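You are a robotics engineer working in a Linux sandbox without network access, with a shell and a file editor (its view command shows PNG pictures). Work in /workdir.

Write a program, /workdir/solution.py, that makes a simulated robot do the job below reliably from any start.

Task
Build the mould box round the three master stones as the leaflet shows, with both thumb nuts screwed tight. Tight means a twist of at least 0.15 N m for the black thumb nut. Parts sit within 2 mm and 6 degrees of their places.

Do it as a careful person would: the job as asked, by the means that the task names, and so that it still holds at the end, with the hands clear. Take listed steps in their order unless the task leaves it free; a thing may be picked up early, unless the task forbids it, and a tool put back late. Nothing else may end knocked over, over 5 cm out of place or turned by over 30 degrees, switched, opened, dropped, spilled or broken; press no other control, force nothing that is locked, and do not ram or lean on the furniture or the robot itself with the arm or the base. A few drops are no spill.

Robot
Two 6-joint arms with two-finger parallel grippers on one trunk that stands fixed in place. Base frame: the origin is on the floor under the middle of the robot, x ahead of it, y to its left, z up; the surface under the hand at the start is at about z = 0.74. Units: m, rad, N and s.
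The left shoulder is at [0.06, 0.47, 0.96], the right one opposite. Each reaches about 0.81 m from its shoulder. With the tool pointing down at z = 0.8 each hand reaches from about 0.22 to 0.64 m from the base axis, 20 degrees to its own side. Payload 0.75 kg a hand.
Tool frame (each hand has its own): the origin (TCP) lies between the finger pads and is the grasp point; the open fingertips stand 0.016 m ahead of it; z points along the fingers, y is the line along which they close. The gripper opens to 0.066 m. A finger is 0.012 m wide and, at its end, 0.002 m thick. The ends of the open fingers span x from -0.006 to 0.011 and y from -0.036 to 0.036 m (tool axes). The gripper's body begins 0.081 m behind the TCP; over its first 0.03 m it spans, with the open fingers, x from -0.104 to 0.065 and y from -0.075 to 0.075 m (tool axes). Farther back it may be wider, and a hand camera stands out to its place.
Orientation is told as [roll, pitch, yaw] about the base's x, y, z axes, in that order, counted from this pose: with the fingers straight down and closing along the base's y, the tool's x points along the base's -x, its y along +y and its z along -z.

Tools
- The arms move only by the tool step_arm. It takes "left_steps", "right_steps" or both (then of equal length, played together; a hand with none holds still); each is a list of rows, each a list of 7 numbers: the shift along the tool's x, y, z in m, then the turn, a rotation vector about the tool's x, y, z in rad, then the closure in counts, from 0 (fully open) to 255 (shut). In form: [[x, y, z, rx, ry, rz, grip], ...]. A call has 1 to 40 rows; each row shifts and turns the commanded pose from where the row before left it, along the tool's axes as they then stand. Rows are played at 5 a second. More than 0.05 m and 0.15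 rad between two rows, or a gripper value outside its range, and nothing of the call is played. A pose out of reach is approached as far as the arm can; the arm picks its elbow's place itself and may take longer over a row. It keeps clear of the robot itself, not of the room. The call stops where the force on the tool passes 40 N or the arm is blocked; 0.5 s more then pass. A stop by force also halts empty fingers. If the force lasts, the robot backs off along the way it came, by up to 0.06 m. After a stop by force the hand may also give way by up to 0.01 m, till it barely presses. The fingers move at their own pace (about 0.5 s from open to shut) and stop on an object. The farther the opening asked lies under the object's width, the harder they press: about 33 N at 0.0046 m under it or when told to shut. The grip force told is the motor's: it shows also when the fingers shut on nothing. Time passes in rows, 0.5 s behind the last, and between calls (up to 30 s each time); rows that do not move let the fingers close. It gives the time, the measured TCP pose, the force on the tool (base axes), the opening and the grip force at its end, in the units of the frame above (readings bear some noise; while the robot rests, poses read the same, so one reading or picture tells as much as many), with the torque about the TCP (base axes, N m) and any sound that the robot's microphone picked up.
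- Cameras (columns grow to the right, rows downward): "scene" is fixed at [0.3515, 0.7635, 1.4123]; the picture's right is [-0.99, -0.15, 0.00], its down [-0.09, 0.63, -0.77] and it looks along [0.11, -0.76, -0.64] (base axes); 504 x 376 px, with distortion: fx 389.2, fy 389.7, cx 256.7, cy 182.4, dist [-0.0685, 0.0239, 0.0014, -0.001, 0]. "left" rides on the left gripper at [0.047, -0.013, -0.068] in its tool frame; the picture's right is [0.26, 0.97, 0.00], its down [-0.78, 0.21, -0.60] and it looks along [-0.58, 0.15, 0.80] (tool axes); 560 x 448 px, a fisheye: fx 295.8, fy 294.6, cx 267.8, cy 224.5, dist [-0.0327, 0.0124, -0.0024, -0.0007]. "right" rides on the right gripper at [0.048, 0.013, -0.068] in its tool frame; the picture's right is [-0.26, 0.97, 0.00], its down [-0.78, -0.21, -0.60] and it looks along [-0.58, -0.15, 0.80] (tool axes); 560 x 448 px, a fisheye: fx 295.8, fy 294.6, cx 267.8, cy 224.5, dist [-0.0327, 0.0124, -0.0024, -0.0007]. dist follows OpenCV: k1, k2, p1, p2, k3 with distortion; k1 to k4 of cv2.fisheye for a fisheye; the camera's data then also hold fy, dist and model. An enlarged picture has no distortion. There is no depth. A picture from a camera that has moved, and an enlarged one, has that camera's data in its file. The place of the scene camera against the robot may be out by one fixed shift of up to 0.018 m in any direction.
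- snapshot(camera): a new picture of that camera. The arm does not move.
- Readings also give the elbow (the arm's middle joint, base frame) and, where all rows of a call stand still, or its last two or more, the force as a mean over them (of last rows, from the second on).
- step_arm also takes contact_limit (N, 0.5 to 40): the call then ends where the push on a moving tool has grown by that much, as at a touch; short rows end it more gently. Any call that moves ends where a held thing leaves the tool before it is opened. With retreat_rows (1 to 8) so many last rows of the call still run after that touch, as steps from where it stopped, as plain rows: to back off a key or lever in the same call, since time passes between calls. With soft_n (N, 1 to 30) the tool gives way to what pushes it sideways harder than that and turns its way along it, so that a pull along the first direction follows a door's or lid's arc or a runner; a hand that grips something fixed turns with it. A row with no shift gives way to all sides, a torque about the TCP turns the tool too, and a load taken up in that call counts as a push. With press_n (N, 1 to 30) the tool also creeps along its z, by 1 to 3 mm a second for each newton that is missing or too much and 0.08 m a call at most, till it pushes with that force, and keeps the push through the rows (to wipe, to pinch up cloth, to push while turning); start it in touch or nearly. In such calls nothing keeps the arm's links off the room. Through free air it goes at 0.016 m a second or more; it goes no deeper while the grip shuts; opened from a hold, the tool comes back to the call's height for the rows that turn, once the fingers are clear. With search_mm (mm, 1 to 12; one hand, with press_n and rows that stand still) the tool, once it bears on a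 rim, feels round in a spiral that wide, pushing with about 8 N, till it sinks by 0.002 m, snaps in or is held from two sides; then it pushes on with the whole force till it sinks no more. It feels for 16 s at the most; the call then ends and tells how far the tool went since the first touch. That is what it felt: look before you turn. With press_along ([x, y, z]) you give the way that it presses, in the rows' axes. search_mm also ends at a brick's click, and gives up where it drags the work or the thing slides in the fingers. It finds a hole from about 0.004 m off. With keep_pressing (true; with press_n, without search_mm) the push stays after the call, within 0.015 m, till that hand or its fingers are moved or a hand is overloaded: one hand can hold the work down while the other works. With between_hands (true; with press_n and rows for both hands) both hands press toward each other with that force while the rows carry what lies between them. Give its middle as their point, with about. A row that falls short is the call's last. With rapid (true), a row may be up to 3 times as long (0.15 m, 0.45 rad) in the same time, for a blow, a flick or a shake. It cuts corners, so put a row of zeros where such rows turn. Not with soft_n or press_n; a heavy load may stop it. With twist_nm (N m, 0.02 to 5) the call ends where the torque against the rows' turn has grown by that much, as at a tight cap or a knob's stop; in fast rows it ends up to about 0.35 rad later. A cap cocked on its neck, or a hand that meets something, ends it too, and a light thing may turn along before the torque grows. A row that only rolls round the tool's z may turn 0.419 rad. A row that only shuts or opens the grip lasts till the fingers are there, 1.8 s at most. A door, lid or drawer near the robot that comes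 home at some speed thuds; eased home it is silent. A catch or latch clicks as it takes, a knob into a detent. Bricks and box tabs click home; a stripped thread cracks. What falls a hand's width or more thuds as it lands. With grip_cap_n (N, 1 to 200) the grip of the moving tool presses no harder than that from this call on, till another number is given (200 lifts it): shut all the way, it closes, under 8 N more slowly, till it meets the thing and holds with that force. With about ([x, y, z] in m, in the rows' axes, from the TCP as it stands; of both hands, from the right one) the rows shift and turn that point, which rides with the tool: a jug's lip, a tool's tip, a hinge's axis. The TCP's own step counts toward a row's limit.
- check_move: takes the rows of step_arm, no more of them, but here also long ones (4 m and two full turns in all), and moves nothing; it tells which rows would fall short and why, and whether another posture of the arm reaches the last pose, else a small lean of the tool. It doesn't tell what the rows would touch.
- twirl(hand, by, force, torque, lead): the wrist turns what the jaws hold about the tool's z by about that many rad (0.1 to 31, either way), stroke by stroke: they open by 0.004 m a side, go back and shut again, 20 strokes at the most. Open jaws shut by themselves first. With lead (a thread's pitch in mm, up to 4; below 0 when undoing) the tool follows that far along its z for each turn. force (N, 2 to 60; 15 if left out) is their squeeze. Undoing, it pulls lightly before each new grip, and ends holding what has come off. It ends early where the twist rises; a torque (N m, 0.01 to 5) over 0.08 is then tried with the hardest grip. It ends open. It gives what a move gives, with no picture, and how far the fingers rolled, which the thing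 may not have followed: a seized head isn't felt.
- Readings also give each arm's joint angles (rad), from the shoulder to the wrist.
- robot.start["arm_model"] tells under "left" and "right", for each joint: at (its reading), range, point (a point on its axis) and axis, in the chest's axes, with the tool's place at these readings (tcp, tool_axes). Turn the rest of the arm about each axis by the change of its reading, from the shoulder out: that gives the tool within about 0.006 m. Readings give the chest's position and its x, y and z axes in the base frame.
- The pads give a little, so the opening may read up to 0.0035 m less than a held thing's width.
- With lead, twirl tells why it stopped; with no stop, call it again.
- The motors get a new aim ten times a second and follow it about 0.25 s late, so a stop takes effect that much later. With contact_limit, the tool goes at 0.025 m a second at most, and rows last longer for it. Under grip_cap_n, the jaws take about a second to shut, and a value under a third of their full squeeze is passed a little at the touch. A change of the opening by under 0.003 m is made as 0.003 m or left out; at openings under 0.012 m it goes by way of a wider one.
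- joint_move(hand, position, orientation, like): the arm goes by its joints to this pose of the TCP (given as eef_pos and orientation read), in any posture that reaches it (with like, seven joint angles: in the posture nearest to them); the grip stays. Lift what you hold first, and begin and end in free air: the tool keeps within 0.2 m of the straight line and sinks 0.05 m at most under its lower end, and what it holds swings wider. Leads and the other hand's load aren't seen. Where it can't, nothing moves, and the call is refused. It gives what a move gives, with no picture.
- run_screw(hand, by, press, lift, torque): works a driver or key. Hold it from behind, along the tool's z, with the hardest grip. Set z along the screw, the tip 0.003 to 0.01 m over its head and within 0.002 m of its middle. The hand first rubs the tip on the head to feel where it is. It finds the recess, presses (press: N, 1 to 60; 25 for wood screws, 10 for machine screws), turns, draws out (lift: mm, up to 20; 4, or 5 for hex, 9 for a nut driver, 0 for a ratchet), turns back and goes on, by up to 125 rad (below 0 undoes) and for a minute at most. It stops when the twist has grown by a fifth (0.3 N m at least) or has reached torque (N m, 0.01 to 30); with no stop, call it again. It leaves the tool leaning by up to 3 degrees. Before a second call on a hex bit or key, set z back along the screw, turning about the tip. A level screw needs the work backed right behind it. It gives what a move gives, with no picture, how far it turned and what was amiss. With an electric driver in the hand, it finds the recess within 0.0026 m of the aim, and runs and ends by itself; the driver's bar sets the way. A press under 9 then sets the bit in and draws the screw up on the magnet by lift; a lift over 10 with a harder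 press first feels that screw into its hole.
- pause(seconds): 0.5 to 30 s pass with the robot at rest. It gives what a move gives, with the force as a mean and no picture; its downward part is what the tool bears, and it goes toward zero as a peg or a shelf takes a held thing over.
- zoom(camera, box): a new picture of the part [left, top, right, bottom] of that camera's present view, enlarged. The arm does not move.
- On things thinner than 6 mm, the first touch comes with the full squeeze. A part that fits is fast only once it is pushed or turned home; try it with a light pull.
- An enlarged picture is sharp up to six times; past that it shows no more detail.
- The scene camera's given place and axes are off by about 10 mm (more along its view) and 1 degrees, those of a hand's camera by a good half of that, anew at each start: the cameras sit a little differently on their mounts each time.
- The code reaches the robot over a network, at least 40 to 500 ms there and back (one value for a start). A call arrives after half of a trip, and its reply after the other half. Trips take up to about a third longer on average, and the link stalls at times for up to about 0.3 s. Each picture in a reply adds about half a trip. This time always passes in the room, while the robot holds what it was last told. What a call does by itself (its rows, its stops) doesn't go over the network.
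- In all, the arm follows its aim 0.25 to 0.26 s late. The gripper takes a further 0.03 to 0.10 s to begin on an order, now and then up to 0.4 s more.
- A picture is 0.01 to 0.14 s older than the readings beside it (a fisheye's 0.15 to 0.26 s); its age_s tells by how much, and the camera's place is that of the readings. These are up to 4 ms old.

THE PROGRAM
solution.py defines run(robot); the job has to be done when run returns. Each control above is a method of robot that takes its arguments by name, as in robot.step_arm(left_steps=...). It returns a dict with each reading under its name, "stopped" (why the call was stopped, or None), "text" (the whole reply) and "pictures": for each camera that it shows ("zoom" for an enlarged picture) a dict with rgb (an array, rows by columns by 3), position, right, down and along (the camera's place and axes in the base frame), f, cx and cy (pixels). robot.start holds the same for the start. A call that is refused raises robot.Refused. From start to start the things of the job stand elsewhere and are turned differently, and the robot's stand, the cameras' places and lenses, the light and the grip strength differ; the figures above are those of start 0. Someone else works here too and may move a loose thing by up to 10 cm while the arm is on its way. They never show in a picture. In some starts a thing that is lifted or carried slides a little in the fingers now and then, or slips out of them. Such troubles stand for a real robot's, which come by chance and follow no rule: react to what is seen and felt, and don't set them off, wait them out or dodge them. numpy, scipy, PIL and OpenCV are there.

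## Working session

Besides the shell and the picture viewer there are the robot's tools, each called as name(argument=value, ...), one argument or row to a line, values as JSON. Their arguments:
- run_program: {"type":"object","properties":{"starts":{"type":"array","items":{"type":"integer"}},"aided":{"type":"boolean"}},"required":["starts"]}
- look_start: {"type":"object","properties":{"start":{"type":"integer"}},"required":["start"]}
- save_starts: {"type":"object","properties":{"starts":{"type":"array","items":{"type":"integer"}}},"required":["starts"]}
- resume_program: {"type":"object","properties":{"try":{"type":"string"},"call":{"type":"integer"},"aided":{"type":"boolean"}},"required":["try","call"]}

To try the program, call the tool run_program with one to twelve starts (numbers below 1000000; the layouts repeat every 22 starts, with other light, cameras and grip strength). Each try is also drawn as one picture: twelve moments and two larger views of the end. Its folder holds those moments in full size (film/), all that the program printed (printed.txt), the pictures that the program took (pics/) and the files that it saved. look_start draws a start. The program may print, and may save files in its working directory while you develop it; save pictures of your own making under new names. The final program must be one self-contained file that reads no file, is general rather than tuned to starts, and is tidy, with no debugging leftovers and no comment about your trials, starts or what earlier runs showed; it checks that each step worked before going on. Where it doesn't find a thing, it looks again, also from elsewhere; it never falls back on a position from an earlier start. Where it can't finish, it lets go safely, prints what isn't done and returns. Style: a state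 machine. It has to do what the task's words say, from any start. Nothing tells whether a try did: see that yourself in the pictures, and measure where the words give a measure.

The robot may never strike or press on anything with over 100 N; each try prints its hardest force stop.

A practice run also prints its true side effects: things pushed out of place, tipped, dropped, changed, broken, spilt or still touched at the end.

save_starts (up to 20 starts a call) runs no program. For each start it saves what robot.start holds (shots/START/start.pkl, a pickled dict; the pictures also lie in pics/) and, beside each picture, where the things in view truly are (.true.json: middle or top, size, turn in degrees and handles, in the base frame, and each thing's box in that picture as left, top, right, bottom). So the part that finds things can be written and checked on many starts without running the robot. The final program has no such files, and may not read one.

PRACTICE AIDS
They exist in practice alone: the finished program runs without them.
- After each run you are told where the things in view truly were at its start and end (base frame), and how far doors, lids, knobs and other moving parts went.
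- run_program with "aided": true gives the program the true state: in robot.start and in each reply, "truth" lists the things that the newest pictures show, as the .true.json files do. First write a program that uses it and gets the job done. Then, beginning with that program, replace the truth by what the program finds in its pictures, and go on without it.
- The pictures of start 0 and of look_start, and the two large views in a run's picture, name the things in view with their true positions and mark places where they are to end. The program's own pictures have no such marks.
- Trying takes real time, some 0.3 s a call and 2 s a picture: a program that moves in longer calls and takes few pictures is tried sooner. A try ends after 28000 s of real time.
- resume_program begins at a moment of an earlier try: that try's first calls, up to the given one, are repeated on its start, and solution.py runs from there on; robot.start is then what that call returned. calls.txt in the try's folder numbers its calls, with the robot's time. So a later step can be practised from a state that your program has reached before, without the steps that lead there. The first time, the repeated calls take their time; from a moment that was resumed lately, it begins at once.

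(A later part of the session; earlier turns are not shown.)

```bash
cd /workdir; cat src/a_*.py src/b_*.py
```

```text
from functools import cached_property, partial
from itertools import product

import cv2
import numpy as np
from scipy.ndimage import gaussian_filter1d
from scipy.optimize import linear_sum_assignment
from scipy.spatial import ConvexHull
from scipy.spatial.transform import Rotation

# ---------------------------------------------------------------- rigid motions

X, Y, Z = np.eye(3)
MM = 1e-3
DEG = np.pi / 180
TOOL_DOWN = np.diag([-1.0, 1.0, -1.0])


def rot(vector):
    """Rotation matrix of a rotation vector."""
    return cv2.Rodrigues(np.asarray(vector, float).reshape(3, 1))[0]


def rotvec(matrix):
    return Rotation.from_matrix(matrix).as_rotvec()


def about(i, j, angle):
    """Rotations that turn axis i toward axis j, for one angle or an array of them."""
    R = np.tile(np.eye(3), np.shape(angle) + (1, 1))
    R[..., i, i] = R[..., j, j] = np.cos(angle)
    R[..., j, i] = np.sin(angle)
    R[..., i, j] = -R[..., j, i]
    return R


about_x, about_y, about_z = (partial(about, i, j) for i, j in ((1, 2), (2, 0), (0, 1)))


def pose(position=(0, 0, 0), rotation=None):
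    T = np.eye(4)
    T[:3, 3] = position
    if rotation is not None:
        T[:3, :3] = rotation
    return T


def inv(T):
    return pose(-T[:3, :3].T @ T[:3, 3], T[:3, :3].T)


def apply(T, points):
    return np.asarray(points) @ T[:3, :3].T + T[:3, 3]


def shifted(T, shift):
    return pose(shift) @ T


def nudged(T, twist):
    """T shifted by twist[:3] and turned about its own origin by twist[3:], in outer axes."""
    moved = shifted(T, twist[:3])
    moved[..., :3, :3] = rot(twist[3:]) @ T[..., :3, :3]
    return moved


def between(A, B):
    """The twist for which nudged(A, twist) is B."""
    return np.r_[B[:3, 3] - A[:3, 3], rotvec(B[:3, :3] @ A[:3, :3].T)]


def unit(v):
    return v / (np.linalg.norm(v, axis=-1, keepdims=True) + 1e-12)


def norm(v):
    return float(np.linalg.norm(v))


def skew(v):
    return np.array([[0, -v[2], v[1]], [v[2], 0, -v[0]], [-v[1], v[0], 0.0]])


def lever(arm):
    """Carries a twist about one point over to a point that lies `arm` farther."""
    M = np.eye(6)
    M[:3, 3:] = -skew(arm)
    return M


def spread(shift, turn):
    """Covariance of a twist from standard deviations in mm and degrees."""
    return np.diag(np.r_[np.broadcast_to(shift, 3) * MM, np.broadcast_to(turn, 3) * DEG] ** 2)


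def turned(cov, R):
    M = np.kron(np.eye(2), R)
    return M @ cov @ M.T


def heading(v):
    return float(np.arctan2(v[1], v[0]))


def wrap(angle, period=2 * np.pi):
    return (angle + period / 2) % period - period / 2


def tilt_of(T):
    return float(np.arccos(np.clip(T[2, 2], -1, 1)))


def orthonormal(M):
    U, _, V = np.linalg.svd(M)
    return U @ V



def ramp(value, easy, limit):
    """A cost that grows from 0 at `easy` to 1 at `limit`, and is infinite beyond."""
    share = np.maximum((value - easy) / (limit - easy), 0)
    return np.where(share > 1, np.inf, share ** 2)

# ---------------------------------------------------------------- what the parts look like

WOOD, TABLE, SLATE, WHITE, TEAL, STONE, ORANGE, BLACK, FINGER, UNKNOWN = range(10)
# Logarithms of brightness, red over green and blue over green, each against those of the board's wood.
LOOKS = np.array([[0, 0, 0], [0.09, -0.046, 0.071], [-0.22, -0.16, 0.30], [0.33, -0.115, 0.205], [-0.22, -0.68, 0.21],
                  [0.05, -0.115, 0.2], [-0.1, 0.36, -0.27], [-0.8, -0.12, 0.21], [-0.9, -0.085, 0.16], [0, 0, 0]])
SHADE = 0.45
TRUST = np.array([0.5, 1.0, 1.0])
TABLE_Z = 0.74


def polyline(corners, closed=False, pitch=1.0 * MM):
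    """Points along a line through the corners, each with the stretch of line that it stands for."""
    corners = np.asarray(corners, float)
    if closed:
        corners = np.vstack([corners, corners[:1]])
    legs = np.diff(corners, axis=0)
    counts = np.maximum(np.round(np.linalg.norm(legs, axis=1) / pitch).astype(int), 1)
    leg = np.repeat(np.arange(len(legs)), counts)
    share = (np.arange(len(leg)) - np.repeat(np.cumsum(counts) - counts, counts) + 0.5) / counts[leg]
    return corners[leg] + legs[leg] * share[:, None], legs[leg] / counts[leg, None]


def ring(a, b, z, count=48, centre=(0, 0)):
    angles = np.arange(count) * 2 * np.pi / count
    return np.c_[centre[0] + a * np.cos(angles), centre[1] + b * np.sin(angles), np.full(count, z)]


def box_corners(low, high):
    return np.array([[x, y, z] for x in (low[0], high[0]) for y in (low[1], high[1]) for z in (low[2], high[2])], float)


class Solid:
    """A convex piece of one material."""

    def __init__(self, corners, material, rounded=False):
        faces = np.unique(np.round(ConvexHull(corners).equations, 7), axis=0)
        self.normals, self.levels, self.material = faces[:, :3], -faces[:, 3] - 0.05 * MM, material
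        self.corners, self.rounded = corners, rounded
        self.middle, self.half = (corners.max(0) + corners.min(0)) / 2, np.ptp(corners, axis=0) / 2
        self.radius = np.linalg.norm(corners - self.middle, axis=1).max()

    def distance(self, points):
        """Distance of points from the box, or the cylinder, round this piece; negative inside."""
        offset = np.abs(points - self.middle)
        out = offset - self.half
        if self.rounded:
            scale = np.hypot(*(offset[:, :2] / self.half[:2]).T) + 1e-9
            out = np.c_[np.hypot(*offset[:, :2].T) * (1 - 1 / scale), out[:, 2]]
        return np.linalg.norm(np.maximum(out, 0), axis=1) + np.minimum(out.max(1), 0)


class Shape:
    """Convex pieces that hide things, and the edges and round outlines that show in pictures."""

    def __init__(self):
        self.solids, self.clouds = [], []
        self.points, self.tangents, self.marks = np.zeros((3, 0, 3))

    @cached_property
    def corners(self):
        return np.vstack([solid.corners for solid in self.solids])

    @cached_property
    def filling(self):
        """Points that fill the shape."""
        low, high = self.corners.min(0), self.corners.max(0)
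        pitch = max(2.5 * MM, (high - low).max() / 30)
        grid = np.stack(np.meshgrid(*[np.linspace(a, b, int((b - a) / pitch) + 2) for a, b in zip(low, high)]), -1)
        grid = grid.reshape(-1, 3)
        inside = np.any([(grid @ s.normals.T <= s.levels + 0.2 * MM).all(1) for s in self.solids], 0)
        return np.vstack([grid[inside], self.corners[::2]])

    def box(self, low, high, material):
        self.solids.append(Solid(box_corners(low, high), material))

    def line(self, corners, closed=False, hollow=0):
        """An edge; with `hollow`, the rim of a dark hollow on that side (1: left, seen from above)."""
        points, tangents = polyline(corners, closed)
        self.points = np.vstack([self.points, points])
        self.tangents = np.vstack([self.tangents, tangents])
        self.marks = np.vstack([self.marks, hollow * unit(np.cross(Z, tangents))])

    def block(self, low, high, material):
        self.box(low, high, material)
        corners = box_corners(low, high)
        for i in range(8):
            for bit in (1, 2, 4):
                if not i & bit:
                    self.line(corners[[i, i | bit]])

    def round(self, rings, material, centre=(0, 0), outlined=True):
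        """A convex body through rings (half width in x, half width in y, height)."""
        self.solids.append(Solid(np.vstack([ring(*r, 32, centre) for r in rings]), material, True))
        if outlined:
            self.clouds.append(np.vstack([ring(*r, 64, centre) for r in rings]))


class Thing:
    """A shape at a pose."""

    def __init__(self, shape, T):
        self.shape, self.T = shape, T
```

```bash
cd /workdir; cat src/c_*.py src/d_*.py
```

```text
# ---------------------------------------------------------------- pictures


class View:
    """One picture with its lens, and the pose of its camera as far as it is known."""

    def __init__(self, picture, cam=None):
        self.rgb = np.asarray(picture["rgb"]).astype(np.float32)
        self.height, self.width = self.rgb.shape[:2]
        self.focal = np.array([picture["f"], picture.get("fy", picture["f"])], float)
        self.centre = np.array([picture["cx"], picture["cy"]], float)
        self.fisheye = picture.get("model") == "fisheye"
        self.dist = np.asarray(picture.get("dist", np.zeros(5)), float)
        axes = np.array([picture["right"], picture["down"], picture["along"]], float).T
        self.told = pose(picture["position"], orthonormal(axes))
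        self.cam = self.told if cam is None else cam
        blank = (self.rgb.max(2) < 1).astype(np.uint8)
        blank = cv2.morphologyEx(blank, cv2.MORPH_OPEN, np.ones((5, 5), np.uint8))
        self.blind = cv2.dilate(blank, np.ones((9, 9), np.uint8)) > 0

    def project(self, points):
        x, y, z = apply(inv(self.cam), points).T
        k = self.dist
        if self.fisheye:
            r = np.hypot(x, y) + 1e-12
            angle = np.minimum(np.arctan2(r, z), 1.7)
            a = angle ** 2
            scale = angle * (1 + a * (k[0] + a * (k[1] + a * (k[2] + a * k[3])))) / r
            return np.stack([x * scale, y * scale], -1) * self.focal + self.centre
        z = np.maximum(z, 1e-4)
        x, y = x / z, y / z
        a = np.minimum(x * x + y * y, 2.0)
        scale = 1 + a * (k[0] + a * (k[1] + a * k[4]))
        u = x * scale + 2 * k[2] * x * y + k[3] * (a + 2 * x * x)
        v = y * scale + 2 * k[3] * x * y + k[2] * (a + 2 * y * y)
        return np.stack([u, v], -1) * self.focal + self.centre

    def rays(self, pixels):
        """Unit directions, in the base frame, of the given pixels."""
        K = np.array([[self.focal[0], 0, self.centre[0]], [0, self.focal[1], self.centre[1]], [0, 0, 1]])
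        pixels = np.asarray(pixels, float).reshape(-1, 1, 2)
        undistort = cv2.fisheye.undistortPoints if self.fisheye else cv2.undistortPoints
        flat = undistort(pixels, K, self.dist).reshape(-1, 2)
        return unit(np.c_[flat, np.ones(len(flat))]) @ self.cam[:3, :3].T

    def on_level(self, pixels, z):
        """Where the pixels' rays meet the level z."""
        rays, eye = self.rays(pixels), self.cam[:3, 3]
        return eye + rays * ((z - eye[2]) / np.minimum(rays[:, 2], -1e-3))[:, None]

    def shows(self, pixels, border=3):
        u, v = pixels.T
        inside = (u > border) & (u < self.width - 1 - border) & (v > border) & (v < self.height - 1 - border)
        inside[inside] = ~self.blind[v[inside].astype(int), u[inside].astype(int)]
        return inside

    def sample(self, pixels):
        pixels = pixels.astype(np.float32)
        return cv2.remap(self.rgb, pixels[..., 0], pixels[..., 1], cv2.INTER_LINEAR, borderMode=cv2.BORDER_REPLICATE)

    @cached_property
    def tones(self):
        """Logarithms of brightness, red over green and blue over green."""
        return features(np.log(cv2.GaussianBlur(self.rgb, (0, 0), 0.8) + 6))

    def tones_at(self, points):
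        """Tones where the points show, and which of them do."""
        pixels = self.project(points)
        shown = self.shows(pixels)
        u, v = np.where(shown[:, None], np.round(pixels), 0).astype(int).T
        return self.tones[v, u], shown


def cast(eye, rays, things):
    """First hit of each ray: its distance, its material and how far its face looks up."""
    depth = np.where(rays[:, 2] < -1e-3, (TABLE_Z - 0.02 - eye[2]) / np.minimum(rays[:, 2], -1e-3), 9.0)
    material = np.full(len(rays), TABLE)
    upward = np.ones(len(rays))
    for thing in things:
        R = thing.T[:3, :3]
        origin, local = (eye - thing.T[:3, 3]) @ R, rays @ R
        for solid in thing.shape.solids:
            offset = solid.middle - origin
            along = local @ offset
            near = np.flatnonzero(offset @ offset - np.maximum(along, 0) ** 2 < solid.radius ** 2)
            if not len(near):
                continue
            slope = local[near] @ solid.normals.T
            with np.errstate(divide="ignore", invalid="ignore"):
                meet = (solid.levels - solid.normals @ origin) / slope
            entries = np.where(slope < 0, meet, -np.inf)
            face = entries.argmax(1)
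            enter = entries[np.arange(len(near)), face]
            hit = (enter < np.where(slope >= 0, meet, np.inf).min(1)) & (enter > 0) & (enter < depth[near])
            depth[near[hit]] = enter[hit]
            material[near[hit]] = solid.material
            upward[near[hit]] = solid.normals[face[hit]] @ R[2]
    return depth, material, upward


def outline(points, eye):
    """Points and tangents along the outline of a convex cloud as seen from the eye."""
    ahead = unit(points.mean(0) - eye)
    across = unit(np.cross(ahead, X if abs(ahead[0]) < 0.8 else Y))
    offsets = points - eye
    flat = offsets @ np.c_[across, np.cross(ahead, across)] / np.maximum(offsets @ ahead, 1e-4)[:, None]
    corners = points[cv2.convexHull(flat.astype(np.float32), returnPoints=False).ravel()]
    return polyline(corners, closed=True)


def features(change):
    """Relative changes of red, green and blue as changes of brightness and two hues."""
    red, green, blue = np.moveaxis(change, -1, 0)
    return np.stack([(red + green + blue) / 3, red - green, blue - green], -1)


class Edges:
    """The edges of some things that a view should show, with the colour step due across each."""

    def __init__(self, view, things, scene, spacing):
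        eye = view.cam[:3, 3]
        points, tangents, marks, owner = [], [], [], []
        for index, thing in enumerate(things):
            shape, local_eye = thing.shape, apply(inv(thing.T), eye)
            groups = [(shape.points, shape.tangents, shape.marks)]
            for cloud in shape.clouds:
                p, t = outline(cloud, local_eye)
                groups.append((p, t, np.zeros_like(p)))
            for p, t, m in groups:
                points.append(apply(thing.T, p))
                tangents.append(t @ thing.T[:3, :3].T)
                marks.append(m @ thing.T[:3, :3].T)
                owner.append(np.full(len(p), index))
        points, tangents, marks, owner = map(np.concatenate, (points, tangents, marks, owner))
        pixels = view.project(points)
        along = view.project(points + tangents * 0.1) - pixels
        length = np.linalg.norm(along, axis=1) * 10
        steps = np.floor(np.cumsum(np.minimum(length, spacing)) / spacing + 1e-6)
        keep = view.shows(pixels) & (np.diff(steps, prepend=-1) > 0) & (length > 1e-3)
        self.count = 0
        if not keep.any():
            return
        points, marks, owner, pixels, along = points[keep], marks[keep], owner[keep], pixels[keep], unit(along[keep])
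        normal = along[:, ::-1] * [1, -1]
        rays = np.concatenate([unit(points - eye), view.rays(pixels - normal * 1.5), view.rays(pixels + normal * 1.5)])
        depth, material, upward = (a.reshape(3, -1) for a in cast(eye, rays, scene))
        distance = np.linalg.norm(points - eye, axis=1)
        step = LOOKS[material[2]] - LOOKS[material[1]]
        step[:, 0] += SHADE * (np.maximum(upward[2], 0) - np.maximum(upward[1], 0))
        side = np.sign(((view.project(points + marks * 1e-4) - pixels) * normal).sum(1))
        marked = marks.any(1) & (material[1] == material[2])
        step[marked, 0] = -0.5 * side[marked]
        seen = (depth[0] > distance - 2.5 * MM) & (depth[1:].min(0) > distance - 12 * MM)
        seen &= (material != UNKNOWN).all(0) & (np.linalg.norm(step * TRUST, axis=1) > 0.12)
        self.count = int(seen.sum())
        self.points, self.owner, self.pixels = points[seen], owner[seen], pixels[seen]
        self.normal, self.along, self.step = normal[seen], along[seen], step[seen]
        self.marked, self.material = marked[seen], material[1:, seen].T
        self.gradient = np.stack([((view.project(self.points + axis * 1e-5) - self.pixels) * self.normal).sum(1)
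                                  for axis in np.eye(3)], -1) / 1e-5

    def jacobian(self, pivot):
        """Pixels that each edge moves across itself for a twist of the things about the pivot."""
        return np.c_[self.gradient, np.cross(self.points - pivot, self.gradient)]

    def profile(self, view, reach, pitch):
        """How well the picture shows the due step, from 0 to 1, at offsets across each edge."""
        offsets = np.arange(-np.ceil(reach / pitch), np.ceil(reach / pitch) + 1) * pitch
        pixels = self.pixels[:, None] + self.normal[:, None] * offsets[None, :, None]
        colour = sum(view.sample(pixels + self.along[:, None] * k) for k in (-1.5, 0, 1.5)) / 3 + 10
        slope = gaussian_filter1d(colour, max(0.7 / pitch, 0.7), axis=1, order=1, mode="nearest") / pitch
        level = gaussian_filter1d(colour, 5 / pitch, axis=1, mode="nearest")
        change = features(slope / level) * TRUST * 3.2
        due = self.step * TRUST
        size = np.linalg.norm(due, axis=1)[:, None]
        match = np.einsum("nsc,nc->ns", change, due) / size
        fitting = np.maximum(match, 0) ** 2 / (np.linalg.norm(change, axis=2) + 0.02)
        strength = fitting / (0.06 + 0.25 * size)
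        strength *= view.shows(pixels.reshape(-1, 2), 1).reshape(strength.shape)
        return offsets, strength


def peaks(offsets, strength):
    """The three clearest steps along each profile: their offsets and their weights."""
    left, middle, right = strength[:, :-2], strength[:, 1:-1], strength[:, 2:]
    height = np.where((middle >= left) & (middle > right), middle, 0)
    order = np.argsort(-height, axis=1)[:, :4]
    left, middle, right, height = (np.take_along_axis(a, order, 1) for a in (left, middle, right, height))
    fine = 0.5 * (left - right) / np.minimum(left - 2 * middle + right, -1e-9)
    place = offsets[order + 1] + np.clip(fine, -0.5, 0.5) * (offsets[1] - offsets[0])
    weight = height ** 2 / (height ** 2 + 0.5) * (height / (height[:, :1] + 1e-9)) ** 0.5
    return place, weight


def settle(J, place, weight, mean, cov, start, widths, noise):
    """Pulls the edges to the steps near them, within narrowing widths, against a Gaussian prior."""
    prior, x = np.linalg.inv(cov), start
    for width in widths:
        miss = place - (J @ x)[:, None]
        pull = weight * np.exp(-0.5 * (miss / width) ** 2)
        share = pull / (pull.sum(1, keepdims=True) + 0.15)
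        w = share.sum(1) / max(noise, 1.5 * width) ** 2
        aim = (share * place).sum(1) / (share.sum(1) + 1e-9)
        info = J.T @ (J * w[:, None])
        x = np.linalg.solve(info + prior, J.T @ (w * aim) + prior @ mean)
    return x, info, pull.max(1)


class Fit:
    """Outcome of laying things' edges on a picture: the twist that does it, and how sure it is."""

    def __init__(self, twist, info=None, support=(), edges=None):
        self.twist, self.edges, self.support = twist, edges, np.asarray(support)
        self.info = np.zeros((6, 6)) if info is None else info
        self.count = len(self.support)
        self.score = float(self.support.mean()) if self.count else 0.0


EDGE_NOISE = 2.0


def fit_edges(view, things, carried, fixed, pivot, cov, spacing=5.0):
    """Finds the twist about the pivot that lays the things' edges on the picture's.

    The things in `carried` move along and those in `fixed` stay; both only hide edges.
    """
    twist, now = np.zeros(6), cov
    random = np.random.default_rng(0)
    result = Fit(twist)
    for round_ in range(6):
        motion = nudged(pose(pivot), twist) @ pose(-pivot)
        movers = [Thing(t.shape, motion @ t.T) for t in things]
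        scene = movers + [Thing(t.shape, motion @ t.T) for t in carried] + list(fixed)
        edges = Edges(view, movers, scene, spacing)
        if edges.count < 8:
            return Fit(twist)
        J = edges.jacobian(pivot + twist[:3])
        wander = np.percentile(np.sqrt(np.einsum("ni,ij,nj->n", J, now, J)), 85)
        reach = float(np.clip(3 * wander + 4, 6, 70))
        place, weight = peaks(*edges.profile(view, reach, 0.5 if reach < 12 else 1.0))
        starts = [np.zeros(6)]
        width = float(np.clip(wander / 3, 1.5, 7))
        if wander > 2.5:
            guesses = random.multivariate_normal(np.zeros(6), now * 1.5, 1500, method="eigh")
            few = slice(None, None, max(1, edges.count // 200))
            miss = place[few] - (guesses @ J[few].T)[:, :, None]
            merit = (weight[few] / (1 + (miss / width) ** 2)).max(2).sum(1)
            starts += list(guesses[np.argsort(-merit)[:10]])
        final = 0.8 if wander < 12 else 1.5
        widths = np.r_[np.geomspace(width * 1.3, final, 8), final, final]
        best = None
        for start in starts:
            x, info, support = settle(J, place, weight, -twist, cov, start, widths, EDGE_NOISE)
            total = twist + x
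            merit = support.sum() - total @ np.linalg.solve(cov, total) * max(0.3, edges.count / 400)
            if best is None or merit > best[0]:
                best = merit, x, info, support
        _, x, info, support = best
        twist = between(pose(pivot), nudged(nudged(pose(pivot), twist), x))
        result = Fit(twist, info, support, edges)
        moved = float(np.abs(J @ x).max())
        if moved < 0.7 and reach < 12:
            break
        now = np.linalg.inv(np.linalg.inv(now) * 4 + info / (1 + moved ** 2))
    return result


# ---------------------------------------------------------------- the arms' geometry

SIDES = ("left", "right")
USED_JOINTS = [0, 1, 3, 4, 5, 6]


class Linkage:
    """Waist, shoulder, elbow and a three-joint wrist; every angle counts about +z or +y when upright."""

    def __init__(self, start, side):
        model = start["arm_model"][side]
        points = np.array(model["point"], float)[USED_JOINTS]
        axes = np.array(model["axis"], float)[USED_JOINTS]
        self.signs = np.array([1.0, 1, 1, 1, 1, 1])
        self.signs[[0, 3, 5]] = np.sign(axes[0, 2])
        self.limits = np.sort(np.array(model["range"], float)[USED_JOINTS] * self.signs[:, None], axis=1)
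        self.shoulder = points[1] + np.round(start["chest position"], 3)
        at = np.array(model["at"], float)[USED_JOINTS] * self.signs
        self.upper = (about_z(at[0]) @ about_y(at[1])).T @ (points[2] - points[1]) * [1, 0, 1]
        self.forearm = norm(points[4] - points[2])
        self.hand = norm(np.array(model["tcp"]) - points[4])

    def frames(self, q):
        """Tool pose, and a point on each joint's axis with that axis."""
        waist = about_z(q[0])
        fore = waist @ about_y(q[1] + q[2])
        rolled = fore @ about_z(q[3])
        R = rolled @ about_y(q[4]) @ about_z(q[5])
        elbow = self.shoulder + waist @ about_y(q[1]) @ self.upper
        wrist = elbow + fore[:, 2] * self.forearm
        points = np.array([self.shoulder, self.shoulder, elbow, wrist, wrist, wrist])
        axes = np.array([Z, waist[:, 1], waist[:, 1], fore[:, 2], rolled[:, 1], R[:, 2]])
        return pose(wrist + R[:, 2] * self.hand, R), points, axes

    def forward(self, q):
        return self.frames(q)[0]

    def jacobian(self, q):
        T, points, axes = self.frames(q)
        return np.vstack([np.cross(axes, T[:3, 3] - points).T, axes.T])

    def inverse(self, T):
        """Joint angles, elbow up, for one pose or an array of them; NaN where the wrist can't get there."""
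        reach = T[..., :3, 3] - T[..., :3, 2] * self.hand - self.shoulder
        upper, level = norm(self.upper), np.hypot(reach[..., 0], reach[..., 1])
        cosine = (level ** 2 + reach[..., 2] ** 2 - upper ** 2 - self.forearm ** 2) / (2 * upper * self.forearm)
        cosine = np.where(np.abs(cosine) < 1, cosine, np.nan)
        bend, crank = np.arccos(cosine), np.arctan2(self.upper[0], self.upper[2])
        lead = np.arctan2(self.forearm * np.sin(bend), upper + self.forearm * cosine)
        q0 = np.arctan2(reach[..., 1], reach[..., 0])
        q1 = np.arctan2(level, reach[..., 2]) - lead - crank
        q2 = bend + crank
        W = about_y(-q1 - q2) @ about_z(-q0) @ T[..., :3, :3]
        return np.stack([q0, q1, q2, np.arctan2(W[..., 1, 2], W[..., 0, 2]), np.arccos(np.clip(W[..., 2, 2], -1, 1)),
                         np.arctan2(W[..., 2, 1], -W[..., 2, 0])], -1)

    def strain(self, q):
        """What it costs to work at these joint angles; infinite out of reach or close to a limit."""
        room = np.minimum(q - self.limits[:, 0], self.limits[:, 1] - q).min(-1)
        bend = q[..., 2] - np.arctan2(self.upper[0], self.upper[2])
        cost = 2 * ramp(room, 0.15, 0.035) + 2 * ramp(bend, 0.9, 0.4) + ramp(q[..., 4], 0.6, 0.25) + 0.05 * q[..., 5] ** 2
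        return np.where(np.isnan(cost), np.inf, cost)

    def weight_torque(self, q, load):
        """Rough torque of the arm's own weight and its load on each joint."""
        T, points, axes = self.frames(q)
        masses = [(1, 0.8, 0.3 * points[1] + 0.7 * points[2]), (2, 0.7, 0.35 * points[2] + 0.65 * points[4]),
                  (4, 0.8, T[:3, 3] - 0.12 * T[:3, 2]), (4, 2 * load, T[:3, 3])]
        torque = np.zeros(6)
        for last, mass, centre in masses:
            torque[:last + 1] += (axes * np.cross(centre - points, -9.81 * mass * Z)).sum(1)[:last + 1]
        return torque


def read_pose(reply, side):
    R = Rotation.from_euler("xyz", reply[side + "_orientation"]).as_matrix() @ TOOL_DOWN
    return pose(reply[side + "_eef_pos"], R)
```

```bash
cd /workdir; cat src/e_*.py src/f_*.py
```

```text
# ---------------------------------------------------------------- the kit

BASE_TOP, BASE_HEIGHT, BOARD_HEIGHT = 0.764, 15 * MM, 9 * MM
BASE_HALF = np.array([80, 160]) * MM
BOARD_LOW, BOARD_HIGH = np.array([-170.2, -400]) * MM, np.array([129.8, 400]) * MM
GROOVE_X, GROOVE_DEPTH = 56.2 * MM, 5 * MM
RECESSES = {"oval": (42.5 * MM, 27.4 * MM, 82.2 * MM), "round": (28 * MM, 28 * MM, 0.0),
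            "small": (33.2 * MM, 22.3 * MM, -82 * MM)}
RECESS_DEPTH = 5 * MM
STUD_Y, STUD_TOP = 134.5 * MM, 57 * MM
NOTCHES = np.array([-123.2, -41.05, 41.05, 123.2]) * MM
WALL_TOP = 45 * MM
LONG_RACKS = [(-20.3 * MM, y * MM) for y in (205.3, 250.4)]
CROSS_RACKS = [(40.2 * MM, y * MM) for y in (-205.5, -252.8, -300.2, -347.5)]


def base_shape():
    shape = Shape()
    shape.block(np.r_[-BASE_HALF, -BASE_HEIGHT], np.r_[BASE_HALF, 0], SLATE)
    for sign in (1, -1):
        x0, x1, y = sign * GROOVE_X - 3.55 * MM, sign * GROOVE_X + 3.55 * MM, 140.6 * MM
        shape.line([[x0, -y, 0], [x1, -y, 0], [x1, y, 0], [x0, y, 0]], closed=True, hollow=1)
        shape.round([(3 * MM, 3 * MM, 0), (3 * MM, 3 * MM, STUD_TOP)], UNKNOWN, (0, sign * STUD_Y), outlined=False)
    for a, b, y in RECESSES.values():
        shape.line(ring(a, b, 0, 96, (0, y)), closed=True, hollow=1)
    return shape


def board_shape():
    shape = Shape()
    shape.block(np.r_[BOARD_LOW, -BASE_HEIGHT - BOARD_HEIGHT], np.r_[BOARD_HIGH, -BASE_HEIGHT], WOOD)
    for racks, apart in ((LONG_RACKS, 85.8 * MM), (CROSS_RACKS, 35.2 * MM)):
        for x, y in racks:
            for dx in (-apart, apart):
                for dy in (-6.2 * MM, 6.2 * MM):
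                    middle = np.array([x + dx, y + dy, 5.7 * MM - BASE_HEIGHT])
                    half = np.array([8, 2.5, 5.7]) * MM
                    shape.box(middle - half, middle + half, WOOD)
    shape.block(np.array([-5.5, 321, -15]) * MM, np.array([104.5, 349, 4]) * MM, WOOD)
    return shape


def wall_shape(notches, width, depth, material, up, half):
    """A wall about its middle, its length along x, with notches in its top (up 1) or bottom (up -1)."""
    shape = Shape()
    x, y, z = half
    profile = [(-x, -z), (x, -z), (x, z)]
    for n in notches[::-1]:
        profile += [(n + width / 2, z), (n + width / 2, z - depth), (n - width / 2, z - depth), (n - width / 2, z)]
    profile.append((-x, z))
    for face in (-y, y):
        shape.line([[a, face, b * up] for a, b in profile], closed=True)
    for a, b in profile:
        shape.line([[a, -y, b * up], [a, y, b * up]])
    shape.box([-x, -y, -z * up], [x, y, (z - depth) * up], material)
    cuts = np.r_[-x, np.add.outer(notches, [-width / 2, width / 2]).ravel(), x]
    for a, b in cuts.reshape(-1, 2):
        shape.box([a, -y, (z - depth - MM) * up], [b, y, z * up], material)
    return shape


def stone_shape(half):
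    shape = Shape()
    a, b, h = half
    shape.round([(a - inset * MM, b - inset * MM, z * MM) for inset, z in
                 ((1, -9), (0, -7.5), (0, 3.7), (0.25, 5.7), (0.8, 7.4), (1.7, 8.6), (2.7, 9))], STONE)
    shape.line(ring(4.75 * MM, 4.75 * MM, h - 0.3 * MM, 32), closed=True, hollow=1)
    return shape


def cone_shape(_):
    shape = Shape()
    for rings in (((3.7, -19), (4.3, -18.3), (4.3, -5)), ((6, -6.3), (9.4, 8.3), (9.4, 18.4), (8.8, 19))):
        shape.round([(r * MM, r * MM, z * MM) for r, z in rings], ORANGE)
    return shape


def nut_shape(_):
    shape = Shape()
    shape.round([(r * MM, r * MM, z * MM) for r, z in ((14.1, -8), (15, -7.1), (15, 7.1), (14.1, 8))], BLACK)
    for z in (-8, 8):
        shape.line(ring(3.35 * MM, 3.35 * MM, z * MM, 24), closed=True, hollow=1)
    return shape


def holds(leans, places):
    """Tool poses on a part, with their costs, for leans in degrees and (x, z, cost) of the fingertips on it."""
    poses = [pose([x * MM, 0, z * MM], about_y(-lean * DEG) @ TOOL_DOWN) @ pose(-FINGERTIP)
             for x, z, _ in places for lean in leans]
    costs = [cost + ((lean - 10) / 45) ** 2 for _, _, cost in places for lean in leans]
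    return np.array(poses), np.array(costs)


class Kind:
    """What parts of one sort share: size, shape, the turns that leave them alike, and the ways to hold them."""

    def __init__(self, name, half, mass, shape, places, spare):
        self.name, self.half, self.mass = name, np.array(half) * MM, mass
        self.shape = shape(self.half)
        self.material = self.shape.solids[0].material
        self.round = half[0] == half[1]
        self.turns = np.array([pose(rotation=about_z(a * DEG)) for a in range(0, 360, 10 if self.round else 180)])
        self.holds, self.hold_costs = holds((-35, -25, -12, 0, 10, 20, 30, 38, 45, 50, 55), places)
        self.width = 2 * self.half[1]
        self.opening = min(self.width + 2 * spare * MM, FULL_OPENING)


def along(offsets, height, best):
    return [(x, height, ((x - best) / 40) ** 2) for x in sorted({*offsets, *(-x for x in offsets)})]


FULL_OPENING, FINGERTIP = 66 * MM, np.array([3.6, 0, 13]) * MM
BASE_SHAPE, BOARD_SHAPE = base_shape(), board_shape()
OVAL = Kind("oval stone", (41.7, 26.7, 9), 0.13, stone_shape, [(0, 2, 0)], 7)
ROUND = Kind("round stone", (27.25, 27.25, 9), 0.09, stone_shape, [(0, 2, 0)], 7)
SMALL = Kind("small stone", (32.3, 21.4, 9), 0.08, stone_shape, [(0, 2, 0)], 7)
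CONE = Kind("cone", (9.5, 9.5, 19), 0.01, cone_shape, [(0, 10, 0)], 7)
NUT = Kind("thumb nut", (15, 15, 8), 0.02, nut_shape, [(0, 0, 0)], 7)
LONG = Kind("long wall", (140, 3, 25), 0.1, partial(wall_shape, NOTCHES, 7 * MM, 22 * MM, WHITE, 1),
            along((0, 20, 60, 72, 85, 100), 11, 0), 7)
CROSS = Kind("cross wall", (75, 3, 22.5), 0.05, partial(wall_shape, GROOVE_X * np.array([-1, 1]), 7.6 * MM, 23.5 * MM, TEAL, -1),
             along((0, 12, 24, 32, 40), 9, -20), 6)
STONES, WALLS = (OVAL, ROUND, SMALL), (LONG, CROSS)
LOOSE_KINDS = (*STONES, CONE, NUT)


def attitudes(kind):
    """The ways in which a part of this kind comes to rest on a flat top, each with its odds."""
    def headings(R, step, period, odds):
        return [(about_z(angle * DEG) @ R, odds) for angle in range(0, period, step)]

    if kind is CONE:
        return [(np.eye(3), 1), (about_y(np.pi), 0.8)] + headings(about_y(79 * DEG), 20, 360, 0.92)
    if kind is NUT:
        return [(np.eye(3), 1)] + headings(about_y(90 * DEG), 30, 180, 0.75)
    if kind in WALLS:
        return headings(about_x(90 * DEG), 6, 360, 1) + headings(np.eye(3), 6, 180, 1)
    return headings(np.eye(3), 180 if kind.round else 18, 180, 1)


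def room_shapes():
    """Where the leaflet stands behind the board, and the wall at the table's end."""
    leaflet, wall = Shape(), Shape()
    leaflet.box([0, -0.29, 0], [0.2, 0.32, 0.31], UNKNOWN)
    wall.box([-0.8, -0.8, -0.1], [0.6, -0.63, 0.8], UNKNOWN)
    return [Thing(leaflet, pose([0.165, 0, TABLE_Z - BASE_TOP], about_y(27 * DEG))), Thing(wall, pose())]


ROOM = room_shapes()


def finger_shape(sign):
    """One finger in the tool's frame, with the tip of its pad on the plane y = 0."""
    shape, scale = Shape(), np.array([1, sign, 1]) * MM
    tip = np.array([[-1.3, 0, 16], [8.5, 0, 16], [8.5, 2, 16], [-1.3, 2, 16]]) * scale
    waist = np.array([[-15.7, 3.9, -25], [20, 6.2, -25], [16.3, 20.7, -25], [-15.7, 20.7, -25]]) * scale
    neck = np.array([[x, y, -42] for x in (-23, 20) for y in (5.5, 25.5)]) * scale
    root = np.array([[x, y, z] for z, xs in ((-37, (-22, 19)), (-45, (-26, 27.5)), (-52, (-27, 29.5)), (-60, (-22, 25)),
                                             (-75, (-20, 20))) for x in xs for y in (5.5, 27.5)]) * scale
    shape.solids = [Solid(np.vstack([tip, waist]), FINGER), Solid(np.vstack([waist, neck]), UNKNOWN), Solid(root, UNKNOWN)]
    shape.line(tip, closed=True)
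    for ends in zip(tip, waist):
        shape.line(ends)
    return shape


FINGERS = {sign: finger_shape(sign) for sign in (1, -1)}


def fingers(tool, width):
    return [Thing(shape, tool @ pose([0, sign * width / 2, 0])) for sign, shape in FINGERS.items()]

# ---------------------------------------------------------------- where hands and cameras truly are


class Calibration:
    """Kalman filter over the base's place and over what each arm's readings leave out.

    The state holds the base's x, y and yaw, and for each arm the offsets of its joints, the shift of its
    foot, the error of its camera's mount and an error of the tool's pose that fades as the arm moves on.
    """

    JOINTS, FOOT, MOUNT, PASSING, SIZE = slice(0, 6), slice(6, 9), slice(9, 15), slice(15, 21), 21
    PASSING_COV = spread(0.7, 0.15)

    def __init__(self, links):
        self.links = links
        arm = np.r_[np.array([20, 20, 20, 45, 40, 45]) * 1e-3, np.full(3, 3 * MM), np.array([4.5, 3, 6]) * MM,
                    np.full(3, 0.4 * DEG), np.sqrt(np.diag(self.PASSING_COV))]
        self.x = np.zeros(3 + 2 * self.SIZE)
        self.P = np.diag(np.r_[0.05, 0.05, 0.1, arm, arm] ** 2)

    def span(self, side, part=slice(0, SIZE)):
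        first = 3 + self.SIZE * SIDES.index(side)
        return slice(first + part.start, first + part.stop)

    def base(self, x=None):
        x = self.x if x is None else x
        return pose([x[0], x[1], BASE_TOP], about_z(x[2]))

    def doubt_base(self, shift, turn):
        self.P[:3, :3] += np.diag([shift, shift, turn]) ** 2

    def tool(self, side, q, read, x=None):
        """True tool pose for the joint angles and the pose that are read."""
        own = (self.x if x is None else x)[self.span(side)]
        link = self.links[side]
        T = link.forward(q + own[self.JOINTS]) @ inv(link.forward(q)) @ read
        return nudged(shifted(T, own[self.FOOT]), own[self.PASSING])

    def joints_for(self, side, T):
        """Joint readings at which the tool truly has this pose."""
        own = self.x[self.span(side)]
        q = self.links[side].inverse(shifted(nudged(T, -own[self.PASSING]), -own[self.FOOT]))
        return q - own[self.JOINTS]

    def mount(self, side, nominal, x=None):
        return nudged(nominal, (self.x if x is None else x)[self.span(side, self.MOUNT)])

    def moved(self, side, distance):
        """Lets the passing error fade after the tool has gone some distance."""
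        keep, own = np.exp(-distance / 0.15), self.span(side, self.PASSING)
        self.x[own] *= keep
        self.P[own] *= keep
        self.P[:, own] *= keep
        self.P[own, own] += self.PASSING_COV * (1 - keep ** 2)

    def slopes(self, measure, side):
        """Derivatives of measure(state) by the states of the base and of one arm."""
        H, here = np.zeros((6, len(self.x))), measure(self.x)
        for i in np.r_[0:3, self.span(side)]:
            H[:, i] = (measure(self.x + 1e-5 * (np.arange(len(self.x)) == i)) - here) / 1e-5
        return H

    def doubt(self, measure, side):
        H = self.slopes(measure, side)
        return H @ self.P @ H.T

    def update(self, miss, side, info):
        """Takes in that miss(state) should be zero, with this information."""
        prior = self.x
        for _ in range(3):
            H = self.slopes(miss, side)
            gain = self.P @ H.T @ np.linalg.solve(np.eye(6) + info @ H @ self.P @ H.T, info)
            last, self.x = self.x, prior - gain @ (miss(self.x) + H @ (prior - self.x))
            if np.abs(self.x - last).max() < 2e-3:
                break
        self.P = self.P - gain @ H @ self.P
        self.P = (self.P + self.P.T) / 2
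```

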